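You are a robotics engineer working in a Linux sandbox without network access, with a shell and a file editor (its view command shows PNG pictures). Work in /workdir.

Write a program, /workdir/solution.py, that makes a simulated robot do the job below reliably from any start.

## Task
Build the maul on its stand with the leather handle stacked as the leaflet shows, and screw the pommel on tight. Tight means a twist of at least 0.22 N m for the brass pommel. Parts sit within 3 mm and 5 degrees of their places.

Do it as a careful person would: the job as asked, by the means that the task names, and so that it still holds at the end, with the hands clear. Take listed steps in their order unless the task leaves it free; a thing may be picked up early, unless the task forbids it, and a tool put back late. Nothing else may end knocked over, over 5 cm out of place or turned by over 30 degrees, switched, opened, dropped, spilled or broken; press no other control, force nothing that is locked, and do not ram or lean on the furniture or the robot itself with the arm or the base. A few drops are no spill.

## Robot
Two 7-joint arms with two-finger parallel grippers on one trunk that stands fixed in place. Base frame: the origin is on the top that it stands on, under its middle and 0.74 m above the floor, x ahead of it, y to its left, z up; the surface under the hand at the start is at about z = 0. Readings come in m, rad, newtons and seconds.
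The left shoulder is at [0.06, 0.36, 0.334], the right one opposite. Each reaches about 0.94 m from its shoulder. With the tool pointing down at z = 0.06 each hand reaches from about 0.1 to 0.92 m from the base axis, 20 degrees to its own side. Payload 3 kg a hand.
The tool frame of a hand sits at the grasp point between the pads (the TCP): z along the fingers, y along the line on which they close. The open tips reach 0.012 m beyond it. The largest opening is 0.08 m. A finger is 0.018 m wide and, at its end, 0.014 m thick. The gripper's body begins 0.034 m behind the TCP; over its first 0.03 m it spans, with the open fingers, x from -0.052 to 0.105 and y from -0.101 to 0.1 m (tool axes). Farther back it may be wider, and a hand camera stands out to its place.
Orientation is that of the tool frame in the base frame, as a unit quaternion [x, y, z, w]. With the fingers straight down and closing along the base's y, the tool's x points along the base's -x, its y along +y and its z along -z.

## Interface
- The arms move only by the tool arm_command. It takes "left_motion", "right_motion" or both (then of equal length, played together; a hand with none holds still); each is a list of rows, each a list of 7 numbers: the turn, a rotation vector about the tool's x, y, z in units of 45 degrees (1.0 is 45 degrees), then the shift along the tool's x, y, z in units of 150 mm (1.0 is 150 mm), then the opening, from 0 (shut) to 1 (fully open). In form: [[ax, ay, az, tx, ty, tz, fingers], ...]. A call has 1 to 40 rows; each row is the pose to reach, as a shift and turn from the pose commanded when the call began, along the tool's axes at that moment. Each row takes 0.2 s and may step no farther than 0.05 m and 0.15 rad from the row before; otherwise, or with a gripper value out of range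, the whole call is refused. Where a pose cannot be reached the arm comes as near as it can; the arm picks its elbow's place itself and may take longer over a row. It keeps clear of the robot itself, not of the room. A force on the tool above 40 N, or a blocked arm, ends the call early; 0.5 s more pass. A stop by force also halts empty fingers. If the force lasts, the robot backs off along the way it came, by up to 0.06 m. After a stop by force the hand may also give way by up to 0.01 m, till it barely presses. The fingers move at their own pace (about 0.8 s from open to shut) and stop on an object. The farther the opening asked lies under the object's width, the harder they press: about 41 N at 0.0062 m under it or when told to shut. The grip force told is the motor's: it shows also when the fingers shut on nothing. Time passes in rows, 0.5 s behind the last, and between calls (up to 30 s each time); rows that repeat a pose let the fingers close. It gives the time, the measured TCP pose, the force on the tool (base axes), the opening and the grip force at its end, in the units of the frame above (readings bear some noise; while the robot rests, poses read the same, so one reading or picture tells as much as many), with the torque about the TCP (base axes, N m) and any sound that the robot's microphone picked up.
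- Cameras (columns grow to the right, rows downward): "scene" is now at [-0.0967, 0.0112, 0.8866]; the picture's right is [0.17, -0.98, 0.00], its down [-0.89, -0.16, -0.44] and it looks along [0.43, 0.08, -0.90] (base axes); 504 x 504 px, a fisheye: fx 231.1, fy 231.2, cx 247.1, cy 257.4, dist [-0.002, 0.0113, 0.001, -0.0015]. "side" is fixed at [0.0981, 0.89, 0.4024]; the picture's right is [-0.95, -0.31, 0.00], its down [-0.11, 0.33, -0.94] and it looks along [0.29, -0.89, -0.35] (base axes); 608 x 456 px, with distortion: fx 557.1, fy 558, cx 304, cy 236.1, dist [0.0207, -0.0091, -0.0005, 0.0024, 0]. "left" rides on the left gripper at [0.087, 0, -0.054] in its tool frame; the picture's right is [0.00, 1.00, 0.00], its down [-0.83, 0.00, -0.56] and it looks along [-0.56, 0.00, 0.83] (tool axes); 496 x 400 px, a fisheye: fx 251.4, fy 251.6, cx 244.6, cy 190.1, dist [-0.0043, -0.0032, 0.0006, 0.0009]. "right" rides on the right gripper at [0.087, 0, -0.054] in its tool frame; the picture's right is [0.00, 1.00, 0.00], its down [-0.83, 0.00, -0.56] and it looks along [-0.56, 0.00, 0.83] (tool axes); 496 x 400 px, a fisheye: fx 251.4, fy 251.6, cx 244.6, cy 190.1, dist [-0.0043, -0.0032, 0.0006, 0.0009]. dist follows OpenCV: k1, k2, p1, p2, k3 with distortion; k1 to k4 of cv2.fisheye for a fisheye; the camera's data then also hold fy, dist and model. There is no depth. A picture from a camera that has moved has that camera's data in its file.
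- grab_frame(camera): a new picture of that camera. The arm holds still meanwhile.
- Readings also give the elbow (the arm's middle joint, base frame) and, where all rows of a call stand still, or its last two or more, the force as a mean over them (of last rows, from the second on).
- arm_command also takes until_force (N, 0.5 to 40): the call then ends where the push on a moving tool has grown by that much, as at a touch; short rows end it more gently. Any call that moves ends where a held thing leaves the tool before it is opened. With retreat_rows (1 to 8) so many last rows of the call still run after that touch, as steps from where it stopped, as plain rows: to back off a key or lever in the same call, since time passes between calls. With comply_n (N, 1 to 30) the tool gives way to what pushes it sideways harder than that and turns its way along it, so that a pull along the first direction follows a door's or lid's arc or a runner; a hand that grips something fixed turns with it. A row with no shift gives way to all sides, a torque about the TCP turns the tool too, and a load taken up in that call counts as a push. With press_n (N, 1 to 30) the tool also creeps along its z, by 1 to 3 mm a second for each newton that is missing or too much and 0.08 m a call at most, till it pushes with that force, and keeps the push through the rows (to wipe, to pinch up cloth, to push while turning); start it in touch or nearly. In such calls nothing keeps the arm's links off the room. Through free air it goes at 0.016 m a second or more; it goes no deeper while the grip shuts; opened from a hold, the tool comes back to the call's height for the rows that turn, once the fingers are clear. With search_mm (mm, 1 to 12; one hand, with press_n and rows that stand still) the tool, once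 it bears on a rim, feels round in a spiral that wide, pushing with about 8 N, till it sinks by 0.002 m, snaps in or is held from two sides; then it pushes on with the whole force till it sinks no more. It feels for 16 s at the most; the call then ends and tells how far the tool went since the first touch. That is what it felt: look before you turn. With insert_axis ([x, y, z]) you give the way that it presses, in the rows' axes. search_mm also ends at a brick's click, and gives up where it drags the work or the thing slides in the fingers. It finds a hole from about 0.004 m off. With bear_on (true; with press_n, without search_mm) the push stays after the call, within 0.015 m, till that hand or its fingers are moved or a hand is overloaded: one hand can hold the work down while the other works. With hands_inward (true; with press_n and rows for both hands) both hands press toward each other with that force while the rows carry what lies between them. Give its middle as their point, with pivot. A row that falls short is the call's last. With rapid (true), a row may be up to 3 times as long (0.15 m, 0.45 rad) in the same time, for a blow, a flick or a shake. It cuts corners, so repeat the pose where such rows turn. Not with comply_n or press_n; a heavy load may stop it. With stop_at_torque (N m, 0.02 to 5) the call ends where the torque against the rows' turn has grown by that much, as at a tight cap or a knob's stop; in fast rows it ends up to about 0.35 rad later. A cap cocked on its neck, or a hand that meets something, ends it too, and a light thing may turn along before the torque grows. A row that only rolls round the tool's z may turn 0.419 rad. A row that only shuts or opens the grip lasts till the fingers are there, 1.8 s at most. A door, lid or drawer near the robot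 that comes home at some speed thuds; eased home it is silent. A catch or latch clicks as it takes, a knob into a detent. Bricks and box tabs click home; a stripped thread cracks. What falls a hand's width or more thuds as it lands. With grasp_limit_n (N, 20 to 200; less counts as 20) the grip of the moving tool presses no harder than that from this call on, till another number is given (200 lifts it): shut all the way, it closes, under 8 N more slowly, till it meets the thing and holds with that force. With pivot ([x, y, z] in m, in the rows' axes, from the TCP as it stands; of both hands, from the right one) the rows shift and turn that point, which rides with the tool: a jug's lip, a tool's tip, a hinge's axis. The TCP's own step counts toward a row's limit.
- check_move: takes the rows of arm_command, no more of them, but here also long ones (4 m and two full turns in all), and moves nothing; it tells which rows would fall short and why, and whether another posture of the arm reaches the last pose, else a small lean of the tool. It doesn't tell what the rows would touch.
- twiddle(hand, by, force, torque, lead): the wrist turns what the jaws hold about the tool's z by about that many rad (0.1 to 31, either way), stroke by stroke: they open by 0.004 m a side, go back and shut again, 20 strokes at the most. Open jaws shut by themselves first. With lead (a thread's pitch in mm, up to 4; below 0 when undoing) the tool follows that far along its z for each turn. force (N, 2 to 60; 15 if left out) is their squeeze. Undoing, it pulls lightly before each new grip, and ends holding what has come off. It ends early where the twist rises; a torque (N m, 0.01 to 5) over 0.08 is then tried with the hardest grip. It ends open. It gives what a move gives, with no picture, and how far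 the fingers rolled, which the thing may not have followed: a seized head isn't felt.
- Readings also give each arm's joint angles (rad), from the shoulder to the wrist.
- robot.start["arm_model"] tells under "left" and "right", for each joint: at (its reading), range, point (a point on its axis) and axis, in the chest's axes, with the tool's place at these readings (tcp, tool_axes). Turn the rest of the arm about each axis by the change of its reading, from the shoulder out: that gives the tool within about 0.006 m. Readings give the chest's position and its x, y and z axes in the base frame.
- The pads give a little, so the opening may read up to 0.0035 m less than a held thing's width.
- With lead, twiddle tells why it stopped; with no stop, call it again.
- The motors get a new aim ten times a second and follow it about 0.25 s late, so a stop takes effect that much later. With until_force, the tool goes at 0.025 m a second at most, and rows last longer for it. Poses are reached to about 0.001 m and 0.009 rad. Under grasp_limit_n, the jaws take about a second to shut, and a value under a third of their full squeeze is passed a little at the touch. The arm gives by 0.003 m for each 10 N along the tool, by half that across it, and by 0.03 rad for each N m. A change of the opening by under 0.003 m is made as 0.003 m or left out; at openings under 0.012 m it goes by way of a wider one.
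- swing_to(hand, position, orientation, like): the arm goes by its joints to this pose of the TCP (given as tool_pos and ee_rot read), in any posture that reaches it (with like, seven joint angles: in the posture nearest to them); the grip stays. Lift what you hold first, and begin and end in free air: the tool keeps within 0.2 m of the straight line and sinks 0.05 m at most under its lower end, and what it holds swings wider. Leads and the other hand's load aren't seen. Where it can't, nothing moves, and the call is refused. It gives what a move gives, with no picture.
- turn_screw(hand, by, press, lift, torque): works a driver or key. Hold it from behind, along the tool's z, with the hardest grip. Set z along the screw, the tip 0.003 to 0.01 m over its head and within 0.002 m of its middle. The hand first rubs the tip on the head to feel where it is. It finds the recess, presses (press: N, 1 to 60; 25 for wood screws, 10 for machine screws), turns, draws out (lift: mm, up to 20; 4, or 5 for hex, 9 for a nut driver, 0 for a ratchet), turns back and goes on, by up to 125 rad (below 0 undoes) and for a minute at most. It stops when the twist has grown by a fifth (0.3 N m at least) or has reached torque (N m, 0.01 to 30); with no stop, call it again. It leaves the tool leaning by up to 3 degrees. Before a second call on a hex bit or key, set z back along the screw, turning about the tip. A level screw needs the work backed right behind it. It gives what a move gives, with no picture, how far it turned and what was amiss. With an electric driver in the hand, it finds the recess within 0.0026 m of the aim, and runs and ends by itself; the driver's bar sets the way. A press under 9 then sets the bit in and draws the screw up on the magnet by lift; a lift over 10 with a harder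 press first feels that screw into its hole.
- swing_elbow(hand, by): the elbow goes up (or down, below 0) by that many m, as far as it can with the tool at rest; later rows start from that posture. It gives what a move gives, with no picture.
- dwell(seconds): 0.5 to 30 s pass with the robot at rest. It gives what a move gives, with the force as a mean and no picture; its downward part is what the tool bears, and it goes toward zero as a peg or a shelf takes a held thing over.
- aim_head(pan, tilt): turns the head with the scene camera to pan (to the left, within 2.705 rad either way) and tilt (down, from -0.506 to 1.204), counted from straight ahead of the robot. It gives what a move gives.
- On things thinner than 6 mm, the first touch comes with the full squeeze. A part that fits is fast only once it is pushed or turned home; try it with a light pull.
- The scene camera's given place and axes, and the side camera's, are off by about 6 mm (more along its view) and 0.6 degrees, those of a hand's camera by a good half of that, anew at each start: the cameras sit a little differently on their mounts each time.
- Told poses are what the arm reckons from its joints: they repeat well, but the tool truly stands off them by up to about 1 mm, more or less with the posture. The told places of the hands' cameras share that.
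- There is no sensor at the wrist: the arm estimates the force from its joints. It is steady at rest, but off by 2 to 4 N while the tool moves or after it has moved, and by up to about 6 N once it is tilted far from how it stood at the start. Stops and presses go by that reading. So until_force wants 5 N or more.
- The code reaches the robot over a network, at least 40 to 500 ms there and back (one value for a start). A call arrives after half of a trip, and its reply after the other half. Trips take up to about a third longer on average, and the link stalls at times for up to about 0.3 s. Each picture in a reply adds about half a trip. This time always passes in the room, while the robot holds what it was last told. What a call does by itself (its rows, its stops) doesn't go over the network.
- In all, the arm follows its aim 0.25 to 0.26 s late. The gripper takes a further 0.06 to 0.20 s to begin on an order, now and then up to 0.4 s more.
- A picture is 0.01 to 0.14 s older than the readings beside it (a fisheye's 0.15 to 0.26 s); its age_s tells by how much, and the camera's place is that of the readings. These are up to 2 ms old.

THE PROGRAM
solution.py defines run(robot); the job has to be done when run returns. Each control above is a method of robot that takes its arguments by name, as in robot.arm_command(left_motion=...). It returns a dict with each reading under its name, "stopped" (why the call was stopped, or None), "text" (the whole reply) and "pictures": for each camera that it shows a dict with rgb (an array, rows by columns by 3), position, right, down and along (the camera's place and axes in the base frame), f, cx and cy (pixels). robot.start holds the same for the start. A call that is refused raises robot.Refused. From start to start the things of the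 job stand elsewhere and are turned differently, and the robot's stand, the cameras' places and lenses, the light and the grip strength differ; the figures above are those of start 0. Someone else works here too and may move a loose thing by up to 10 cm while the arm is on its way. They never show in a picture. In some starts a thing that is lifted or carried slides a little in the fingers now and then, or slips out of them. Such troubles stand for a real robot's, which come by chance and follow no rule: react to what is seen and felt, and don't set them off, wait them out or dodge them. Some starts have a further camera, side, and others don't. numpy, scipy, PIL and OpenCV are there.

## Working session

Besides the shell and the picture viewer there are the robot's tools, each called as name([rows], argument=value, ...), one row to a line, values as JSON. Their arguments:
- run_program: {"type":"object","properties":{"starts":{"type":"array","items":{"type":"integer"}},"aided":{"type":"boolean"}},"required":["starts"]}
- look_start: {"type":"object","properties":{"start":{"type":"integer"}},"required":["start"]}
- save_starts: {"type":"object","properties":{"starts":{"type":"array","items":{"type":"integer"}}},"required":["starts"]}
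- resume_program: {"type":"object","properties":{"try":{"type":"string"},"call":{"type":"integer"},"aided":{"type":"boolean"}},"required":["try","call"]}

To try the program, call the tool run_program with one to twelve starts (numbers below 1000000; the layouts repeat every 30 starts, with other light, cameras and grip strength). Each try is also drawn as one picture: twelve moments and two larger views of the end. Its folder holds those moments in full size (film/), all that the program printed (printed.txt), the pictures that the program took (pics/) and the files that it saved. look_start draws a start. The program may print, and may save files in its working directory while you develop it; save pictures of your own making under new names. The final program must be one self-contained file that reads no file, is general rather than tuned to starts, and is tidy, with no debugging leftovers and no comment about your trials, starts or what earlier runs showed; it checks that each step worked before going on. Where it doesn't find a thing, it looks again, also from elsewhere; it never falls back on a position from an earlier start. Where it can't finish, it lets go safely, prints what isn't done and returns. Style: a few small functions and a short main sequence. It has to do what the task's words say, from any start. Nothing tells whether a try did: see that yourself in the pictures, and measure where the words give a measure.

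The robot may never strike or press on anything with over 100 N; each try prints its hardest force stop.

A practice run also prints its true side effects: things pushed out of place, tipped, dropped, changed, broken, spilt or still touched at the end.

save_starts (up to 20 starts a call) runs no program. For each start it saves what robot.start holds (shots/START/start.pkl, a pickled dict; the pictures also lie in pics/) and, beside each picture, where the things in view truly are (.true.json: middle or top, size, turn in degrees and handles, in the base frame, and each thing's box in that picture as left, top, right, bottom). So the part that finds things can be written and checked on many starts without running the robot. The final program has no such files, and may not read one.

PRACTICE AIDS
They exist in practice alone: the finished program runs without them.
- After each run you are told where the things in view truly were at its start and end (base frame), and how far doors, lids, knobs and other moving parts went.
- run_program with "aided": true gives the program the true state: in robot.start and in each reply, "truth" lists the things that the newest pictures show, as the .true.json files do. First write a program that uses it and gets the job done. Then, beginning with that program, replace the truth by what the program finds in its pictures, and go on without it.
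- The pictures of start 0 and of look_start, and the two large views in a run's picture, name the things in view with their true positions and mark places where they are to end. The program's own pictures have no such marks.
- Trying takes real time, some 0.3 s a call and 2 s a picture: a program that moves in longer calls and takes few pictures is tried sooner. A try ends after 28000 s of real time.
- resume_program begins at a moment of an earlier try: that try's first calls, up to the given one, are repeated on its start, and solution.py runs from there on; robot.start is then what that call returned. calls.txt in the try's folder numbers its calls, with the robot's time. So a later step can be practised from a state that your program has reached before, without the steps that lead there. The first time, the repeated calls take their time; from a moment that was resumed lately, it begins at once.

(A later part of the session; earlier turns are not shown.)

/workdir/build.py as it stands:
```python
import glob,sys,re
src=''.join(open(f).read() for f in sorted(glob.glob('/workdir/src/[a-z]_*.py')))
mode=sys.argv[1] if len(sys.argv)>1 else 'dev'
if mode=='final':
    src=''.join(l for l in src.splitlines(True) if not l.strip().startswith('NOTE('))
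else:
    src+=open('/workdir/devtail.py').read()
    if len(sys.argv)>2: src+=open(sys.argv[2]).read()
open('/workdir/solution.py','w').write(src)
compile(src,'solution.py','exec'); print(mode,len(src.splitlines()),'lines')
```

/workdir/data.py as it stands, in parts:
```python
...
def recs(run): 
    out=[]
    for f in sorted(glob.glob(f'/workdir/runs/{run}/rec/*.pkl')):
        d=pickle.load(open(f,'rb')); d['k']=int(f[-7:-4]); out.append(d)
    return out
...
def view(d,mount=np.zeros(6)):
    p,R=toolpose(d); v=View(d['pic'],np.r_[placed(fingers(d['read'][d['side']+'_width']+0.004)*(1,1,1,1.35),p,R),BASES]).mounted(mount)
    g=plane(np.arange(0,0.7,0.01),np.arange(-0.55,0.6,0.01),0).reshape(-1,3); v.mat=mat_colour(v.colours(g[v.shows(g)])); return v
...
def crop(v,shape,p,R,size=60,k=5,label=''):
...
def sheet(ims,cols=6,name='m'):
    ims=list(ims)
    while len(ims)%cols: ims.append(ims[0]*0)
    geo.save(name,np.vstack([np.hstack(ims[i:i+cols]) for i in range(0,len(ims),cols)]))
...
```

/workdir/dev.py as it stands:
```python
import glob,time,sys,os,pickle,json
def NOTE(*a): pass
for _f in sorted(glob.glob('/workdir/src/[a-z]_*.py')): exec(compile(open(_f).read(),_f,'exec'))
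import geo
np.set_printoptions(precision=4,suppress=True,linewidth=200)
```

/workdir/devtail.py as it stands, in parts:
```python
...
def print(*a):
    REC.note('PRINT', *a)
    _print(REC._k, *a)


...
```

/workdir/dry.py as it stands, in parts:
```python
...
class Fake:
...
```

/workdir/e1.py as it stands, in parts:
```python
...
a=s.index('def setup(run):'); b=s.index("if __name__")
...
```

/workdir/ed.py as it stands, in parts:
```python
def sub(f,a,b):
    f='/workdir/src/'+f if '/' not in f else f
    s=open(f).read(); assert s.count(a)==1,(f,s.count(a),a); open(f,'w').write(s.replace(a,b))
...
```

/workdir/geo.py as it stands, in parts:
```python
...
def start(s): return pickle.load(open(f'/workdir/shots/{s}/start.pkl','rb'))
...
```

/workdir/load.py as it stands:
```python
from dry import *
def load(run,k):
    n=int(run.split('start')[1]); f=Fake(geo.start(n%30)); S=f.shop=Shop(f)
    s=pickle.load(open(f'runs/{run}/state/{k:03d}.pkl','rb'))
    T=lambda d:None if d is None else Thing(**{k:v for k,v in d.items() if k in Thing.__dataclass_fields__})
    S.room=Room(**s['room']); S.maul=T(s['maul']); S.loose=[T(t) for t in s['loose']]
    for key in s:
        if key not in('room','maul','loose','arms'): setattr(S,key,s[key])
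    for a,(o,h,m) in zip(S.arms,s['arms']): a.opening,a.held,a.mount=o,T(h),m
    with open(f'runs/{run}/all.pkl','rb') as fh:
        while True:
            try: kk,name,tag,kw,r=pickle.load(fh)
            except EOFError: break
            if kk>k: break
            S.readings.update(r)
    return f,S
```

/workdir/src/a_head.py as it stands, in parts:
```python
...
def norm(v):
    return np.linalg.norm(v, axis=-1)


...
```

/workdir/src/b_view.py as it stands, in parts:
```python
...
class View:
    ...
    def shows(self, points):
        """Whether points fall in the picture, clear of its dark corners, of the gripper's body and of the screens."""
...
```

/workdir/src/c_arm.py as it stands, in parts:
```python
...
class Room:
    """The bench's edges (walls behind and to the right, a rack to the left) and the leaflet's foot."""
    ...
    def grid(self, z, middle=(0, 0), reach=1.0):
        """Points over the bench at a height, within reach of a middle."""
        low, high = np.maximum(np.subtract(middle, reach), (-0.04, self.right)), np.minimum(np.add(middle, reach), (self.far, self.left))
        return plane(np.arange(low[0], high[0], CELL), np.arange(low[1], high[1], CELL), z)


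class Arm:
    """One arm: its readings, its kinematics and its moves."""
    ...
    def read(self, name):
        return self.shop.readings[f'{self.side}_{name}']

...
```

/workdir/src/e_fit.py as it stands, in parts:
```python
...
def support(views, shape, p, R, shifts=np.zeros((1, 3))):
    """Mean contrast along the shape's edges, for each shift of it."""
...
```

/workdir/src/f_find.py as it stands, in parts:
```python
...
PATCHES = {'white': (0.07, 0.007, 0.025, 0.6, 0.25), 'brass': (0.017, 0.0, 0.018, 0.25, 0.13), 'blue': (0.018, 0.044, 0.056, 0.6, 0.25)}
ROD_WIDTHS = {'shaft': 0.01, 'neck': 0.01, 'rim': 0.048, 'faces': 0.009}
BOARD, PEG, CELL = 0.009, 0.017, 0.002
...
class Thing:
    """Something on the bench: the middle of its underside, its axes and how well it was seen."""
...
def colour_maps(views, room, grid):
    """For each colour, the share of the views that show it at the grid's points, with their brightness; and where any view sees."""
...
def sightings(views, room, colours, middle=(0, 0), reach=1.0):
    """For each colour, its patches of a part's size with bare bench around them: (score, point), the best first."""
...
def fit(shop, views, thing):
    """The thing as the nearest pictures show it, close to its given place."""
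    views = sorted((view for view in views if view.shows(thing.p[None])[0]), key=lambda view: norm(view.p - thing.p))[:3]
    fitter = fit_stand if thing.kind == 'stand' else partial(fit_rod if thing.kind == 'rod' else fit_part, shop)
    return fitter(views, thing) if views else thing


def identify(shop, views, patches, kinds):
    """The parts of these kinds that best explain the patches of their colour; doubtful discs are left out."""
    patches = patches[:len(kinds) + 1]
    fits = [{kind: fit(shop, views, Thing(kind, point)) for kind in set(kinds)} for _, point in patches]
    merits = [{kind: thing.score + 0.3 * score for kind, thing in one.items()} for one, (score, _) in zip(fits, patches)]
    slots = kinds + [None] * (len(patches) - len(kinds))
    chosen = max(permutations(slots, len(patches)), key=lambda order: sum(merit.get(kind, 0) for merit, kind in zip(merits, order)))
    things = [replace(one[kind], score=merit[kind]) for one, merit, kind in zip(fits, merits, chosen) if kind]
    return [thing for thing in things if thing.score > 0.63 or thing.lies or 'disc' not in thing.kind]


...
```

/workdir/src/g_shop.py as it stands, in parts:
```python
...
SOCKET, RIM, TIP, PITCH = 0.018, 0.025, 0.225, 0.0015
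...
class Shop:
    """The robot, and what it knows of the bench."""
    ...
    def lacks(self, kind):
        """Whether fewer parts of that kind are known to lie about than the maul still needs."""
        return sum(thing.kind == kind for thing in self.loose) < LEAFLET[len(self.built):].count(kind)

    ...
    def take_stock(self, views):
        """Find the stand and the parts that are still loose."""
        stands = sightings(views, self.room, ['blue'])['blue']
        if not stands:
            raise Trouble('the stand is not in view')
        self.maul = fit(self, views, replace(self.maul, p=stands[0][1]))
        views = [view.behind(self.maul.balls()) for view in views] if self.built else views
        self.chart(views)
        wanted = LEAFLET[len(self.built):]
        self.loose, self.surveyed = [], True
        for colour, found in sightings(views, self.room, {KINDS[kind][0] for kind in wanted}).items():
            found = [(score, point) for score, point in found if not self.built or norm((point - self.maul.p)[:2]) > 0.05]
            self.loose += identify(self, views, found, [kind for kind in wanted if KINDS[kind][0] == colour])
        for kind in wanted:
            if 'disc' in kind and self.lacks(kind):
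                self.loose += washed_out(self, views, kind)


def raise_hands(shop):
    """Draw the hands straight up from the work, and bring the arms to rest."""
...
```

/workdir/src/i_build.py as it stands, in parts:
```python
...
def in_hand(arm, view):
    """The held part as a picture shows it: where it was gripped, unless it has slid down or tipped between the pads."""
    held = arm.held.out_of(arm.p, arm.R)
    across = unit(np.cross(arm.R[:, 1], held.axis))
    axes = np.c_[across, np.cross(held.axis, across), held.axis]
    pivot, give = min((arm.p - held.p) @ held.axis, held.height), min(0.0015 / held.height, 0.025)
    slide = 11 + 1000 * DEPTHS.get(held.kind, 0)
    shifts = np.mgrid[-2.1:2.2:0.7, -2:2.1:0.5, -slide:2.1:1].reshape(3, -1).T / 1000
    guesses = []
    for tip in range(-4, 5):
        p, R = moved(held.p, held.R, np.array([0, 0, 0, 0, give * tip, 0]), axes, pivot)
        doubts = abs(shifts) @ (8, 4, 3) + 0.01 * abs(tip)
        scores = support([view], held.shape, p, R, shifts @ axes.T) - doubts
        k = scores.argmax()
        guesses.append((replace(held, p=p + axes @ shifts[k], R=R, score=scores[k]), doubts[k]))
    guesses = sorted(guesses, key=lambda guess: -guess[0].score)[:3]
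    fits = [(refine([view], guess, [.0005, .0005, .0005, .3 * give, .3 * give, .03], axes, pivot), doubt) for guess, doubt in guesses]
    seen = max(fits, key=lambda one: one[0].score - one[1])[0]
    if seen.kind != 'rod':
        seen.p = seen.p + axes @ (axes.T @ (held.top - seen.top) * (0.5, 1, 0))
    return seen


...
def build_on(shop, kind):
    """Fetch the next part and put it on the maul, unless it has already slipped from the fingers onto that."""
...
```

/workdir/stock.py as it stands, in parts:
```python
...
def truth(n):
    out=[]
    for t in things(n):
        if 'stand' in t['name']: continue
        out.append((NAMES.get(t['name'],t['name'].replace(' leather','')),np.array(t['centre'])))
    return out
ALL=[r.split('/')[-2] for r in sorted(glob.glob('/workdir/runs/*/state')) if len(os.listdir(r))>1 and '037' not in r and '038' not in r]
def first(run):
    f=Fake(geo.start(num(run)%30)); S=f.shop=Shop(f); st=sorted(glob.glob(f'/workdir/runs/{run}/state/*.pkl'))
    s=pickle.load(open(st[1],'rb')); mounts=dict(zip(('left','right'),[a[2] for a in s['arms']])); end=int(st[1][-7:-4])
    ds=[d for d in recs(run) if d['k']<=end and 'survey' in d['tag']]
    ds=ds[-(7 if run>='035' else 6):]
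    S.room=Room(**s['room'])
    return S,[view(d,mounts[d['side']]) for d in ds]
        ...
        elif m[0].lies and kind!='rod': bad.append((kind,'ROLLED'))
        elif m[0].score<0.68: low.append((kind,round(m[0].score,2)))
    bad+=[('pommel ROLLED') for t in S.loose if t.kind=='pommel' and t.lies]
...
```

```bash
cd /workdir && cat > e_tmp.py <<'EOF'
from ed import *
sub('src/i_build.py',"""        doubts = abs(shifts) @ (8, 4, 3) + 0.01 * abs(tip)
""","""        doubts = abs(shifts) @ (8, 4, 3) + 0.01 * abs(tip)
        if held.kind == 'rod':
            doubts -= 0.4 * support([view], THREAD, p, R, shifts @ axes.T)
""")
sub('src/f_find.py',"""ROD_WIDTHS = {""","""THREAD = [(0.005, 0.195, 0.207, 0)]
ROD_WIDTHS = {""")
EOF
cat ed.py; python e_tmp.py; cat > q13.py <<'EOF'
from load import *
cells = np.arange(-45, 46) * CELL
radius=np.hypot(*np.meshgrid(cells, cells))
run='041_start244'; f,S=load(run,48); mounts={a.side:a.mount for a in S.arms}; R=recs(run)
ims=[]
for lo,hi in ((110,131),(133,154)):
    V=[view(d,mounts[d['side']]) for d in R if lo<=d['k']<=hi]
    print([t for d in R if lo<=d['k']<=hi for t in d['read'].get('truth',[]) if 'rod' in t['name']][:1], S.maul.p)
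    print([(round(s,2),p.round(3).tolist()) for s,p in sightings(V,S.room,['brass'])['brass']])
    g=S.room.grid(.017,S.maul.p[:2],0.1); shares,seen=colour_maps(V,S.room,g)
    ims.append(cv2.resize((np.dstack([shares['brass'],shares['mat'],shares['blue']])*255).astype(np.uint8),(300,300)))
    for v in sorted(V,key=lambda v:norm(v.p-S.maul.p))[:3]:
        ims.append(crop(v,[(0.06,0,0.02,0)],S.maul.p,np.eye(3)))
sheet(ims,4)
EOF
python q13.py
```

```text
def sub(f,a,b):
    f='/workdir/src/'+f if '/' not in f else f
    s=open(f).read(); assert s.count(a)==1,(f,s.count(a),a); open(f,'w').write(s.replace(a,b))
def block(f,start,end,text):
    f='/workdir/src/'+f if '/' not in f else f
    s=open(f).read(); a=s.index(start); b=s.index(end,a+1) if end else len(s); open(f,'w').write(s[:a]+text+s[b:])
[{'name': 'maul rod', 'centre': [0.223, 0.037, 0.023], 'size': [0.044, 0.051, 0.207], 'yaw': 167.0, 'tilt': 100, 'foot_top_z': [-0.017, 0.063]}] [0.3295 0.0123 0.    ]
[(np.float64(0.93), [0.396, -0.33, 0.017]), (np.float64(0.91), [0.376, 0.254, 0.017])]
[{'name': 'maul rod', 'centre': [0.223, 0.037, 0.023], 'size': [0.044, 0.051, 0.207], 'yaw': 167.0, 'tilt': 100, 'foot_top_z': [-0.017, 0.063]}] [0.3295 0.0123 0.    ]
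[(np.float64(0.97), [0.398, -0.33, 0.017]), (np.float64(0.94), [0.376, 0.254, 0.017])]
```

View /workdir/v/m.png

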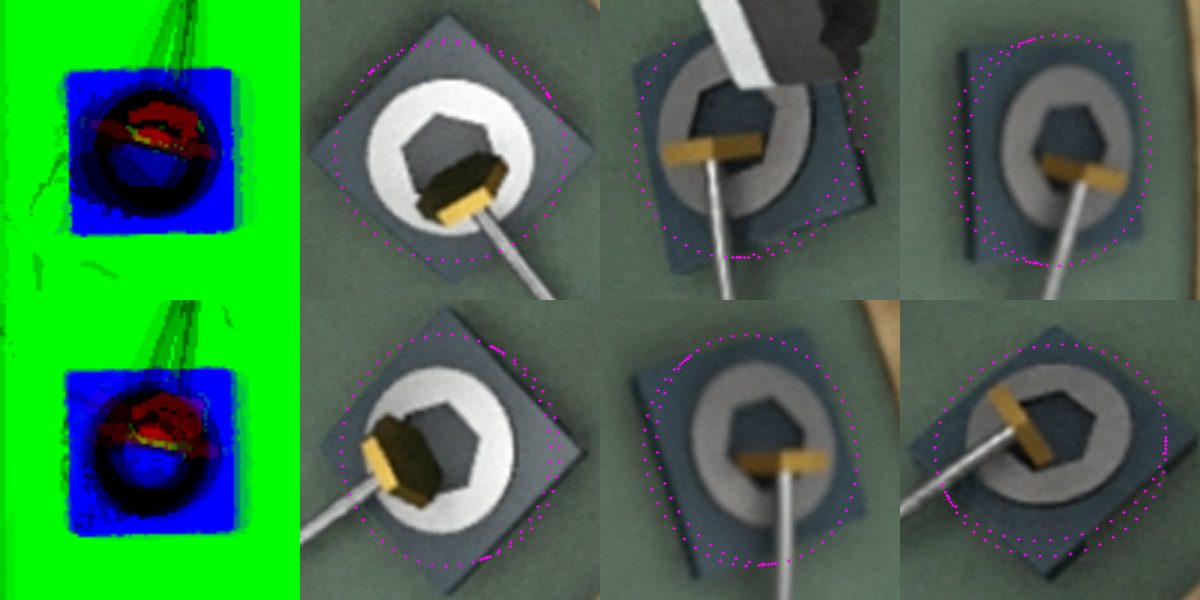

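```bash
cd /workdir && cat > e_tmp.py <<'EOF'
from ed import *
s=open('src/f_find.py').read()
s+='''

def fallen_rod(shop, views):
    """The rod, if it lies with its foot up on the stand."""
    grid = shop.room.grid(SOCKET + 0.023, shop.maul.p[:2], 0.07)
    brass = cv2.GaussianBlur(colour_maps(views, shop.room, grid)[0]['brass'], None, 4)
    rod = fit(shop, views, Thing('rod', grid.reshape(-1, 3)[brass.argmax()]))
    return [rod] * (brass.max() > 0.15 and rod.score > 0.35)
'''.replace("return [rod] * (brass.max() > 0.15 and rod.score > 0.35)","return [rod] if brass.max() > 0.15 and rod.score > 0.35 else []")
open('src/f_find.py','w').write(s)
sub('src/g_shop.py',"""        for kind in wanted:
            if 'disc' in kind and self.lacks(kind):
""","""        if self.lacks('rod'):
            self.loose += fallen_rod(self, views)
        for kind in wanted:
            if 'disc' in kind and self.lacks(kind):
""")
EOF
python e_tmp.py; cat > q13.py <<'EOF'
from load import *
run='041_start244'; f,S=load(run,48); mounts={a.side:a.mount for a in S.arms}; R=recs(run)
ims=[]
for lo,hi in ((110,131),(133,154)):
    V=[view(d,mounts[d['side']]) for d in R if lo<=d['k']<=hi]
    t0=time.time(); S.take_stock(V)
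    grid = S.room.grid(SOCKET + 0.023, S.maul.p[:2], 0.07); print(cv2.GaussianBlur(colour_maps(V, S.room, grid)[0]['brass'], None, 4).max())
    print(time.time()-t0,[(t.kind,(t.p+t.axis*t.height/2).round(3).tolist(),round(np.degrees(t.tilt)),round(t.score,2)) for t in S.loose if t.colour=='brass'],S.maul.p)
    rod=[t for t in S.loose if t.kind=='rod'][0]
    ims+=[crop(v,rod.shape,rod.p,rod.R) for v in sorted((v for v in V if v.shows(rod.p[None])[0]),key=lambda v:norm(v.p-rod.p))[:3]]
sheet(ims,3)
dev.Arm.look=lambda s:None; dev.recognise=lambda shop,th,v:setattr(shop.robot,'w',th.width) or True; dev.measure=lambda *a:None; dev.sits_right=lambda *a:True
raise_hands(S); build_on(S,'rod'); print('ok',f.swings)
EOF
timeout 300 python q13.py
```

```text
0.42180955
17.046968460083008 [('pommel', [0.398, -0.33, 0.017], 0, np.float64(0.78)), ('bolster', [0.376, 0.254, 0.015], 0, np.float64(0.84)), ('rod', [0.224, 0.038, 0.013], 97, np.float64(0.51))] [0.3294 0.0122 0.    ]
0.4839298
18.867126941680908 [('pommel', [0.398, -0.33, 0.017], 0, np.float64(0.82)), ('bolster', [0.376, 0.254, 0.015], 0, np.float64(0.83)), ('rod', [0.224, 0.039, 0.019], 102, np.float64(0.57))] [0.3296 0.0124 0.    ]
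ok 8
```

View /workdir/v/m.png

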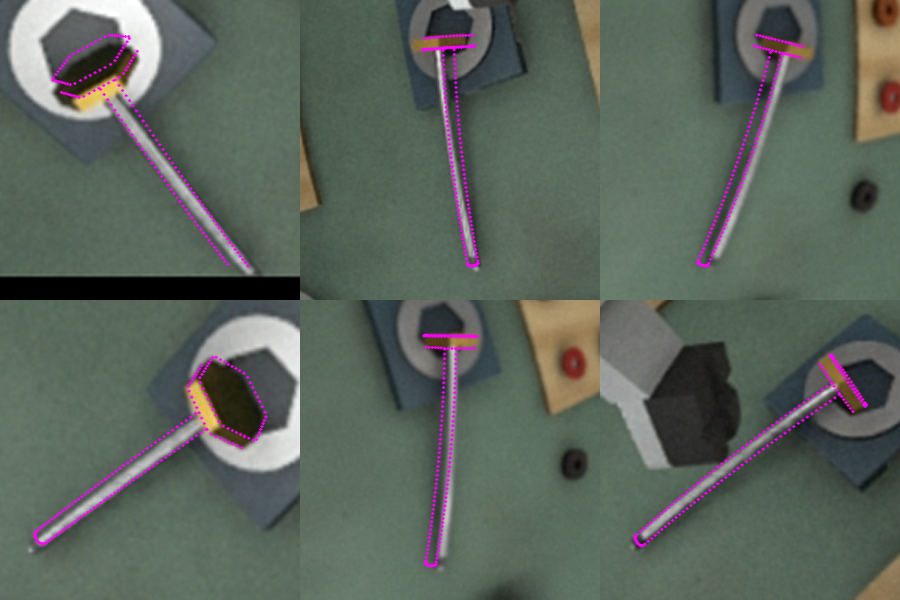

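```bash
cd /workdir && python - <<'EOF'
import re
s=open('stock.py').read()
s=s.replace("and '038' not in r]","and '038' not in r and r.split('/')[-2]>='031']")
open('stock.py','w').write(s)
EOF
(timeout 560 python stock.py 0 2 > v/a.txt 2>&1 &  timeout 560 python stock.py 1 2 > v/b.txt 2>&1; wait); sort v/a.txt v/b.txt | cut -c1-220
```

```text
031_start128  [] [] 20s
031_start136  [] [('rod', np.float64(0.66))] 20s
031_start137  [] [] 19s
031_start138  [] [] 19s
031_start139  [] [] 18s
031_start144  [] [] 17s
031_start148  [] [] 19s
031_start166  [] [] 18s
035_start183  [] [] 21s
035_start185  [] [('black disc', np.float64(0.53))] 21s
035_start186  [] [] 18s
035_start191  [] [] 21s
035_start192  [] [] 23s
035_start193  [] [] 23s
036_start183  [] [] 19s
036_start185  [] [('black disc', np.float64(0.53))] 24s
036_start194  [] [] 21s
036_start195  [] [] 19s
036_start196  [] [] 23s
036_start197  [] [('rod', np.float64(0.67))] 18s
036_start198  [] [] 21s
036_start200  [] [] 21s
036_start201  [] [] 23s
036_start203 BAD [('tan disc', [0.25, -0.48, 0.01], [])] [] 21s
036_start204  [] [] 18s
036_start215  [] [] 22s
040_start198  [] [] 20s
040_start201  [] [] 22s
040_start207  [] [] 22s
040_start215  [] [] 21s
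040_start226  [] [] 17s
040_start234  [] [] 22s
040_start237  [] [] 21s
040_start267  [] [] 21s
041_start207  [] [] 19s
041_start210  [] [] 20s
041_start218  [] [] 22s
041_start240  [] [] 19s
041_start241  [] [] 20s
041_start242  [] [] 21s
041_start243  [] [('rod', np.float64(0.68))] 19s
041_start244  [] [] 19s
```

```bash
cd /workdir && cat > q14.py <<'EOF'
from stock import *
run='036_start203'; S,V=first(run); S.take_stock(V)
print([(t.kind,t.p.round(3).tolist(),round(t.score,2)) for t in S.loose if 'tan' in t.kind])
print([(k,c) for k,c in truth(203) if 'tan' in k])
for d in recs(run)[:8]: print(d['k'],[t['centre'] for t in d['read'].get('truth',[]) if 'tan' in t['name']])
EOF
python q14.py; grep PRINT runs/036_start203/log.txt
```

```text
[('tan disc', [0.257, 0.399, 0.009], np.float64(0.88)), ('tan disc', [0.211, -0.233, 0.007], np.float64(0.86)), ('tan disc', [0.663, 0.401, 0.016], np.float64(0.7))]
[('tan disc', array([ 0.248, -0.483,  0.014])), ('tan disc', array([0.258, 0.398, 0.015])), ('tan disc', array([ 0.21 , -0.231,  0.011]))]
4 [[0.326, -0.059, 0.013], [0.248, -0.483, 0.014], [0.257, 0.398, 0.015], [0.21, -0.231, 0.011]]
7 [[0.326, -0.059, 0.013], [0.248, -0.483, 0.014], [0.257, 0.398, 0.015], [0.21, -0.231, 0.011]]
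10 [[0.326, -0.059, 0.013], [0.248, -0.483, 0.014], [0.257, 0.398, 0.015], [0.21, -0.231, 0.011]]
14 [[0.326, -0.059, 0.013], [0.248, -0.483, 0.014], [0.257, 0.398, 0.015], [0.21, -0.231, 0.011]]
17 [[0.326, -0.059, 0.013], [0.248, -0.483, 0.014], [0.257, 0.398, 0.015], [0.21, -0.231, 0.011]]
20 [[0.326, -0.059, 0.013], [0.248, -0.483, 0.014], [0.257, 0.398, 0.015], [0.21, -0.231, 0.011]]
23 [[0.326, -0.059, 0.013], [0.248, -0.483, 0.014], [0.257, 0.398, 0.015], [0.21, -0.231, 0.011]]
27 [[0.326, -0.059, 0.013], [0.248, -0.483, 0.014], [0.257, 0.398, 0.015], [0.21, -0.231, 0.011]]
PRINT the pommel slipped out of the fingers; trying again
PRINT The maul is built and its pommel is tight.
```

```bash
cd /workdir && cat > q14.py <<'EOF'
from stock import *
run='036_start203'; S,V=first(run)
s=pickle.load(open(sorted(glob.glob(f'/workdir/runs/{run}/state/*.pkl'))[1],'rb'))
print([(t['kind'],t['p'].round(3).tolist(),round(t['score'],2)) for t in s['loose'] if 'tan' in t['kind']])
S.take_stock(V)
P=sightings(V,S.room,['tan'])['tan']; ims=[]
for sc,p in P:
    t=fit(S,V,Thing('tan disc',p)); print(round(sc,2),p,t.p,round(t.score,2),np.degrees(t.tilt))
    for v in sorted((v for v in V if v.shows(p[None])[0]),key=lambda v:norm(v.p-p))[:3]: ims.append(crop(v,t.shape,t.p,t.R,label='%.2f %.2f'%tuple(p[:2])))
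p=np.array([0.248,-0.483,0.008])
for v in sorted((v for v in V if v.shows(p[None])[0]),key=lambda v:norm(v.p-p))[:3]: ims.append(crop(v,[(0.03,0,0,0)],p,np.eye(3),label='true'))
sheet(ims,6)
EOF
python q14.py; grep -E "STEP|seen tan" runs/036_start203/log.txt | cut -c1-220
```

```text
[('tan disc', [0.257, 0.399, 0.009], np.float64(0.88)), ('tan disc', [0.211, -0.233, 0.007], np.float64(0.86)), ('tan disc', [0.247, -0.481, 0.009], np.float64(0.7))]
0.9 [0.258 0.398 0.017] [0.257  0.3989 0.0089] 0.61 0.10728449138901888
0.85 [ 0.21  -0.232  0.017] [ 0.2114 -0.2326  0.0068] 0.61 22.72946989814609
0.81 [ 0.248 -0.484  0.017] [ 0.247  -0.4809  0.0094] 0.46 37.46268020747452
0.44 [0.682 0.41  0.017] [0.6631 0.401  0.0165] 0.57 90.46860736532584
0.38 [0.566 0.392 0.017] [0.567  0.3789 0.0164] 0.49 89.90254122755377
STEP 0 prepare
STEP 49 build_on rod
STEP 89 build_on head
STEP 108 build_on bolster
STEP 127 build_on black disc
STEP 148 build_on turquoise spacer
STEP 169 build_on tan disc
   NOTE 175 seen tan disc [tan disc p[0.2578 0.3988 0.0095] tilt0.1 sc0.54 err[-0.8 -0.8 -0.4]] [tan disc p[0.257  0.3989 0.0089] tilt0.1 sc0.88 err[-0.  -0.9  0.2]] 0.491
STEP 190 build_on natural disc
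STEP 210 build_on red spacer
STEP 231 build_on tan disc
   NOTE 238 seen tan disc [tan disc p[ 0.2133 -0.2304  0.0055] tilt23.9 sc0.33 err[-53.9  62.5  -4.9]] [tan disc p[ 0.2114 -0.2326  0.0068] tilt22.7 sc0.86 err[-52.1  64.6  -6.2]] 0.099
   NOTE 246 seen tan disc [tan disc p[ 0.1568 -0.1686  0.0001] tilt0.0 sc0.53 err[ 0.2  0.6 -0. ]] [tan disc p[ 0.157  -0.1666 -0.0002] tilt0.1 sc0.86 err[ 0.  -1.4  0.3]] 0.504
STEP 262 build_on red spacer
STEP 282 build_on natural disc
STEP 302 build_on tan disc
   NOTE 307 seen tan disc [tan disc p[ 0.247  -0.4806  0.0077] tilt31.0 sc0.50 err[0.9 0.6 1.2]] [tan disc p[ 0.247  -0.4809  0.0094] tilt37.5 sc0.70 err[ 1.2  1.4 -0.1]] 0.482
STEP 321 build_on turquoise spacer
STEP 341 build_on black disc
STEP 361 build_on washer
STEP 380 build_on pommel
STEP 434 tighten
```

View /workdir/v/m.png

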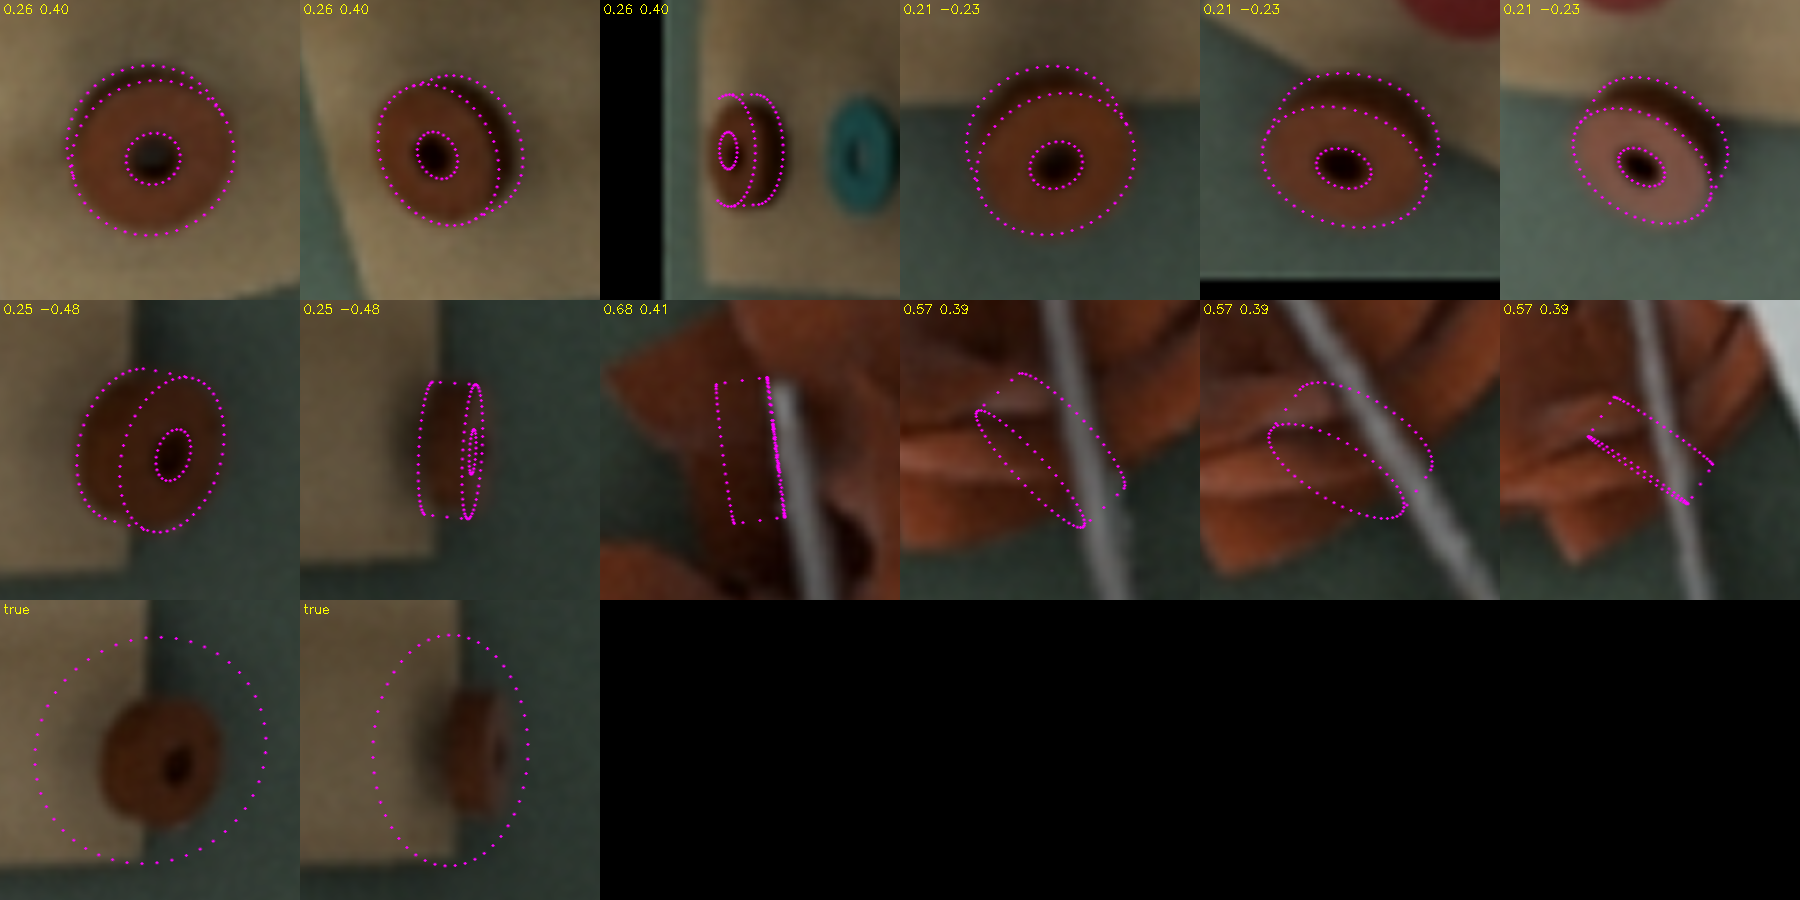

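```bash
cd /workdir && cat edg.py; ls -d runs/037* runs/038*; cat probe3.py | head -50
```

```text
from stock import *
ims=[]; dev.NOTE=lambda t,*a:t in("hollow","rolled") and print("      ",t,*[np.round(1.0*x,2) if not isinstance(x,str) else x for x in a])
for run in sorted(r.split('/')[-2] for r in glob.glob('/workdir/runs/037*/state')):
    f=Fake(geo.start(num(run)%30)); S=f.shop=Shop(f); s=pickle.load(open(sorted(glob.glob(f'/workdir/runs/{run}/state/*.pkl'))[1],'rb'))
    mounts=dict(zip(('left','right'),[a[2] for a in s['arms']])); S.room=Room(**s['room'])
    V=[view(d,mounts[d['side']]) for d in recs(run)[-7:]]; t0=time.time(); S.take_stock(V)
    print(run,'%.0fs'%(time.time()-t0),len(S.loose),'missing',[k for k in set(LEAFLET) if sum(t.kind==k for t in S.loose)<LEAFLET.count(k)])
    for t in S.loose:
        if t.kind in('head','pommel') or t.lies and t.kind!='rod' or t.score<0.7:
            print('  ',t.kind,(t.p+t.axis*t.height/2).round(3),'tilt %.0f head %.0f sc %.2f'%(np.degrees(t.tilt),np.degrees(np.arctan2(t.axis[1],t.axis[0])),t.score))
            if t.kind=='pommel' and run[-3:] in('200','183'): ims+=[crop(v,t.shape,t.p,t.R) for v in sorted(V,key=lambda v:norm(v.p-t.p))[:3]]
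sheet(ims,6)
runs/037_start183
runs/037_start194
runs/037_start198
runs/037_start200
runs/038_start183
runs/038_start194
runs/038_start198
runs/038_start200


def lay_on_edge(shop, kind, yaw):
    global LEANS
    keep, LEANS = LEANS, np.radians([-22])
    things = [t for t in shop.loose if t.kind == kind and t.p[2] > 0.005 and t.tilt < 0.1 and t.p[0] > 0.3]
    try:
        arm = pick(shop, things[0])
    finally:
        LEANS = keep
    spots = shop.room.grid(0.0)[::15, ::15]
    spots = spots[(shop.bare[shop.cells(spots)] > 0.05) & shop.room.holds(spots, 0.09)]
    spots = spots[post_gap(np.c_[spots, 0 * spots[:, 0]][:, None], shop.posts()) > 0.06]
    spots, yaws = pairs(spots[::len(spots) // 40 + 1], YAWS)
    R = tool(yaws, np.radians(68))
    p = spots + (0.003 - lowest(placed(GRIPPER, 0 * spots, R)))[:, None] * UP
    k = arm.take_up(arm.choose(p + 0.06 * UP, R, [-0.05 * UP], hand=fingers(0.07), cost=3 * RANDOM.random(len(p))))
    held = arm.held
    arm.reach(p[k] + 0.02 * UP, R[k])
    arm.move(p[k], R[k], step=0.003, until_force=6)
    arm.grip(min(held.width + 0.03, 0.08))
    shop.loose.append(held.out_of(arm.p, arm.R))
    print('laid', kind, arm.p)
    arm.move(arm.p + 0.07 * UP, step=0.015)


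_prepare = prepare


def prepare(shop):
    _prepare(shop)
    for kind in EDGE:
        try:
            lay_on_edge(shop, kind, 0)
        except (Trouble, IndexError) as e:
            print('probe', kind, e)
            let_go(shop)
    let_go(shop)
    _snapshot(shop)
    survey(shop)
    for t in shop.loose: NOTE('stock', t)
    if STOP: raise SystemExit


EDGE, STOP = ("head", "tan disc", "black disc", "natural disc", "pommel"), False
```

```bash
cd /workdir && cat > q15.py <<'EOF'
from stock import *
_id=dev.identify
def ident(shop,views,patches,kinds):
    if 'disc' in kinds[0]:
        out=[]
        for sc,p in patches:
            t=fit(shop,views,Thing(kinds[0],p)); n=sum(v.shows(p[None])[0] for v in views)
            out.append('%s%.2f/%.2f/%d'%('R' if t.lies else '',sc,t.score,n))
        print('  ',kinds[0],' '.join(out),flush=True)
    return []
dev.identify=ident; dev.washed_out=lambda *a:[]; dev.fallen_rod=lambda *a:[]
if sys.argv[1]=='0':
  for run in sorted(r.split('/')[-2] for r in glob.glob('/workdir/runs/037*/state')):
    f=Fake(geo.start(num(run)%30)); S=f.shop=Shop(f); s=pickle.load(open(sorted(glob.glob(f'/workdir/runs/{run}/state/*.pkl'))[1],'rb'))
    mounts=dict(zip(('left','right'),[a[2] for a in s['arms']])); S.room=Room(**s['room'])
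    V=[view(d,mounts[d['side']]) for d in recs(run)[-7:]]; print(run); S.take_stock(V)
for run in [r for r in ALL if r[:3] in('036','040')][int(sys.argv[1])::2]:
    S,V=first(run); print(run); S.take_stock(V)
EOF
(timeout 560 python q15.py 0 > v/a.txt 2>&1 &  timeout 560 python q15.py 1 > v/b.txt 2>&1; wait); cat v/a.txt v/b.txt | awk '/^0/{printf "\n%s", $0; next}{printf " |%s", $0}' | sed 's/ disc//g;s/   */ /g'
```

```text
037_start183 | natural 0.87/0.62/4 R0.52/0.51/2 | black 0.85/0.58/5 0.78/0.63/3 0.35/0.26/4 | tan 0.90/0.60/3 0.89/0.57/5 0.73/0.63/5 0.41/0.26/1 0.30/0.33/3
037_start194 | natural 0.92/0.67/5 R0.43/0.52/6 | black 0.86/0.63/3 0.41/0.45/2 R0.35/0.71/5 | tan 0.91/0.63/3 0.81/0.64/3 0.79/0.66/2 0.38/0.36/3 0.33/0.38/3
037_start198 | natural 0.87/0.64/5 R0.42/0.56/3 | black 0.85/0.63/4 0.41/0.28/3 R0.38/0.66/5 | tan 0.88/0.63/2 0.84/0.67/2 R0.43/0.53/3 0.38/0.30/3 0.35/0.35/3
037_start200 | natural 0.88/0.61/4 0.81/0.69/3 | black 0.83/0.71/3 0.76/0.65/3 0.37/0.37/3 | tan 0.93/0.61/2 0.81/0.67/3 R0.45/0.64/6 0.37/0.32/3
036_start183 | natural 0.94/0.60/5 0.86/0.65/3 | black 0.85/0.57/5 0.77/0.63/3 0.38/0.28/4 | tan 0.91/0.61/4 0.91/0.61/3 0.90/0.57/5 0.41/0.26/1 0.31/0.32/1
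036_start194 | natural 0.96/0.52/5 0.91/0.66/5 | black 0.85/0.58/4 0.82/0.64/4 0.42/0.46/2 | tan 0.87/0.51/5 0.86/0.68/3 0.83/0.59/2 0.34/0.37/2 0.32/0.30/1
036_start196 | natural 0.83/0.54/5 0.82/0.59/3 | black 0.82/0.59/5 0.78/0.62/2 | tan 0.94/0.59/5 0.87/0.64/2 0.79/0.61/3 0.41/0.27/1 0.35/0.33/2
036_start198 | natural 0.92/0.59/4 0.87/0.64/4 | black 0.85/0.63/4 0.62/0.64/5 0.35/0.45/2 | tan 0.93/0.62/4 0.89/0.64/4 0.81/0.67/3 0.41/0.27/1 0.33/0.33/2
036_start201 | natural 0.90/0.66/5 0.58/0.70/3 | black 0.80/0.63/3 0.80/0.65/4 | tan 0.91/0.59/4 0.87/0.57/3 0.77/0.64/3 0.41/0.30/1 0.35/0.34/2
036_start204 | natural 0.94/0.60/4 0.92/0.61/4 | black 0.88/0.59/4 0.85/0.56/2 | tan 0.93/0.59/5 0.87/0.59/4 0.83/0.60/4 0.39/0.28/1 0.33/0.34/2
040_start198 | natural 0.92/0.59/4 0.87/0.64/4 | black 0.85/0.63/4 0.62/0.64/5 R0.31/0.47/2 | tan 0.93/0.63/4 0.88/0.64/3 0.84/0.67/3 0.43/0.26/1 0.34/0.34/2
040_start207 | natural 0.91/0.62/4 0.90/0.62/5 | black 0.85/0.70/4 0.84/0.65/1 0.38/0.42/3 | tan 0.93/0.62/3 0.88/0.54/3 0.79/0.64/3 0.38/0.29/3 0.35/0.37/3
040_start226 | natural 0.83/0.61/6 0.81/0.55/3 | black 0.84/0.68/5 0.81/0.64/2 | tan 0.94/0.55/5 0.88/0.69/2 0.80/0.61/3 0.42/0.33/2 0.34/0.34/3
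040_start237 | natural 0.91/0.58/4 0.90/0.59/5 | black 0.85/0.62/3 0.71/0.70/2 0.33/0.44/2 | tan 0.91/0.53/4 0.91/0.62/4 0.73/0.63/4 0.38/0.26/4 0.35/0.34/3
036_start185 | tan 0.93/0.58/4 0.92/0.59/5 0.62/0.64/3 R0.41/0.45/2 0.33/0.37/3 | black 0.79/0.61/3 0.30/0.25/3 | natural 0.92/0.56/5 0.86/0.58/5
036_start195 | tan 0.92/0.61/4 0.78/0.67/3 0.73/0.57/3 0.41/0.28/1 0.32/0.33/1 | black 0.87/0.68/4 0.83/0.63/5 0.40/0.28/3 | natural 0.78/0.70/5 0.72/0.75/4
036_start197 | tan 0.94/0.58/4 0.93/0.59/4 0.89/0.56/4 0.40/0.27/3 0.35/0.36/3 | black 0.82/0.66/4 0.72/0.62/3 | natural 0.93/0.59/4 0.87/0.65/5
036_start200 | tan 0.92/0.63/4 0.92/0.61/5 0.84/0.67/3 0.42/0.28/1 | black 0.84/0.69/3 0.78/0.65/3 0.39/0.42/2 | natural 0.91/0.61/4 0.86/0.59/4
036_start203 | tan 0.90/0.61/4 0.85/0.61/4 0.81/0.46/2 R0.44/0.57/1 R0.38/0.49/3 | black 0.86/0.59/3 0.84/0.63/4 0.40/0.24/4 | natural 0.94/0.53/4 0.93/0.59/5
036_start215 | tan 0.94/0.57/4 0.93/0.56/4 0.86/0.62/2 0.37/0.31/3 | black 0.80/0.58/3 0.68/0.57/2 R0.44/0.41/2 | natural 0.95/0.55/4 0.92/0.55/5
040_start201 | tan 0.91/0.58/4 0.88/0.57/3 0.76/0.63/3 0.40/0.27/1 0.34/0.34/2 | black 0.80/0.64/3 0.78/0.65/4 0.36/0.43/2 | natural 0.90/0.65/5 0.59/0.69/3
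040_start215 | tan 0.94/0.57/4 0.93/0.56/4 0.86/0.62/2 0.39/0.30/3 | black 0.80/0.58/3 0.67/0.57/2 0.43/0.32/2 | natural 0.95/0.56/4 0.92/0.53/5
040_start234 | tan 0.91/0.58/5 0.84/0.56/5 0.81/0.57/3 0.39/0.26/1 0.34/0.31/2 | black 0.85/0.58/4 0.81/0.56/2 0.40/0.34/2 | natural 0.95/0.55/4 0.95/0.55/4
040_start267 | tan 0.93/0.58/3 0.90/0.60/4 0.75/0.63/4 0.38/0.29/4 0.32/0.38/3 | black 0.86/0.68/3 0.70/0.68/3 | natural 0.92/0.61/5 0.92/0.61/4
```

```bash
cd /workdir && cat > e_tmp.py <<'EOF'
from ed import *
sub('src/f_find.py',"thing.score + 0.3 * score for kind","thing.score + 0.5 * score for kind")
sub('src/f_find.py',"if thing.score > 0.63 or thing.lies or 'disc' not in thing.kind]","if thing.score > 0.7 or 'disc' not in thing.kind]")
EOF
python e_tmp.py; sed -i 's/elif m\[0\].score<0.68/elif m[0].score<0.8/' stock.py; grep -n "\.score" src/*.py | grep -v NOTE | cut -c1-170 | head -40; (timeout 560 python stock.py 0 2 > v/a.txt 2>&1 &  timeout 560 python stock.py 1 2 > v/b.txt 2>&1; wait); sort v/a.txt v/b.txt | grep -v '\[\] \[\]' | cut -c1-220; cat v/a.txt v/b.txt | wc -l
```

```text
src/f_find.py:145:    return max(things, key=lambda thing: thing.score)
src/f_find.py:149:    return sorted(things, key=lambda thing: -thing.score)
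src/f_find.py:191:    flat = leaning if leaning.tilt > 0.0035 / part.radius and leaning.score > flat.score + (0.01 if at_edge else 0.06) else flat
src/f_find.py:192:    if part.shape[0][2] < 0.01 or flat.score > 0.55:
src/f_find.py:199:    return rolled if rolled.score > max(flat.score + 0.04, 0.45) else flat
src/f_find.py:213:    merits = [{kind: thing.score + 0.5 * score for kind, thing in one.items()} for one, (score, _) in zip(fits, patches)]
src/f_find.py:217:    return [thing for thing in things if thing.score > 0.7 or 'disc' not in thing.kind]
src/f_find.py:228:            discs.append(replace(disc, score=disc.score - 0.02 * gaps[disc.colour] ** 0.5))
src/f_find.py:229:    return [disc for disc in ranked(discs)[:1] if disc.score > 0.45]
src/f_find.py:237:    return [rod] if brass.max() > 0.15 and rod.score > 0.35 else []
src/i_build.py:22:    guesses = sorted(guesses, key=lambda guess: -guess[0].score)[:3]
src/i_build.py:24:    seen = max(fits, key=lambda one: one[0].score - one[1])[0]
src/i_build.py:38:    if min(held.score, maul.score) < 0.27:
src/i_build.py:91:        return down.score > max(up.score - 0.05, 0.27)
src/i_build.py:127:    if pommel.score < 0.3:
035_start185  [] [('black disc', np.float64(0.53))] 25s
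036_start185  [] [('black disc', np.float64(0.53))] 24s
036_start197  [] [('rod', np.float64(0.77))] 18s
041_start243  [] [('rod', np.float64(0.78))] 23s
42
```

```bash
cd /workdir && python build.py final && cp solution.py final_042.py && rm -rf src_bak_042 && cp -r src src_bak_042 && python - <<'EOF'
import ast,re,collections
s=open('/workdir/solution.py').read(); t=ast.parse(s)
names=collections.Counter(n.id for n in ast.walk(t) if isinstance(n,ast.Name))+collections.Counter(n.attr for n in ast.walk(t) if isinstance(n,ast.Attribute))
defs=[n.name for n in ast.walk(t) if isinstance(n,(ast.FunctionDef,ast.ClassDef))]
print('unused defs',[d for d in defs if names[d]==0])
top=[x.id for n in t.body if isinstance(n,ast.Assign) for tg in n.targets for x in ast.walk(tg) if isinstance(x,ast.Name)]
print('unused consts',[d for d in top if names[d]<2])
print([a.name for n in t.body if isinstance(n,(ast.Import,ast.ImportFrom)) for a in n.names if names[a.asname or a.name]==0])
print('NOTE' in s, 'open(' in s, 'truth' in s, max(map(len,s.splitlines())))
EOF
```

```text
final 1379 lines
unused defs ['run', '__init__', '__init__', '__init__']
unused consts []
[]
False False False 150
```

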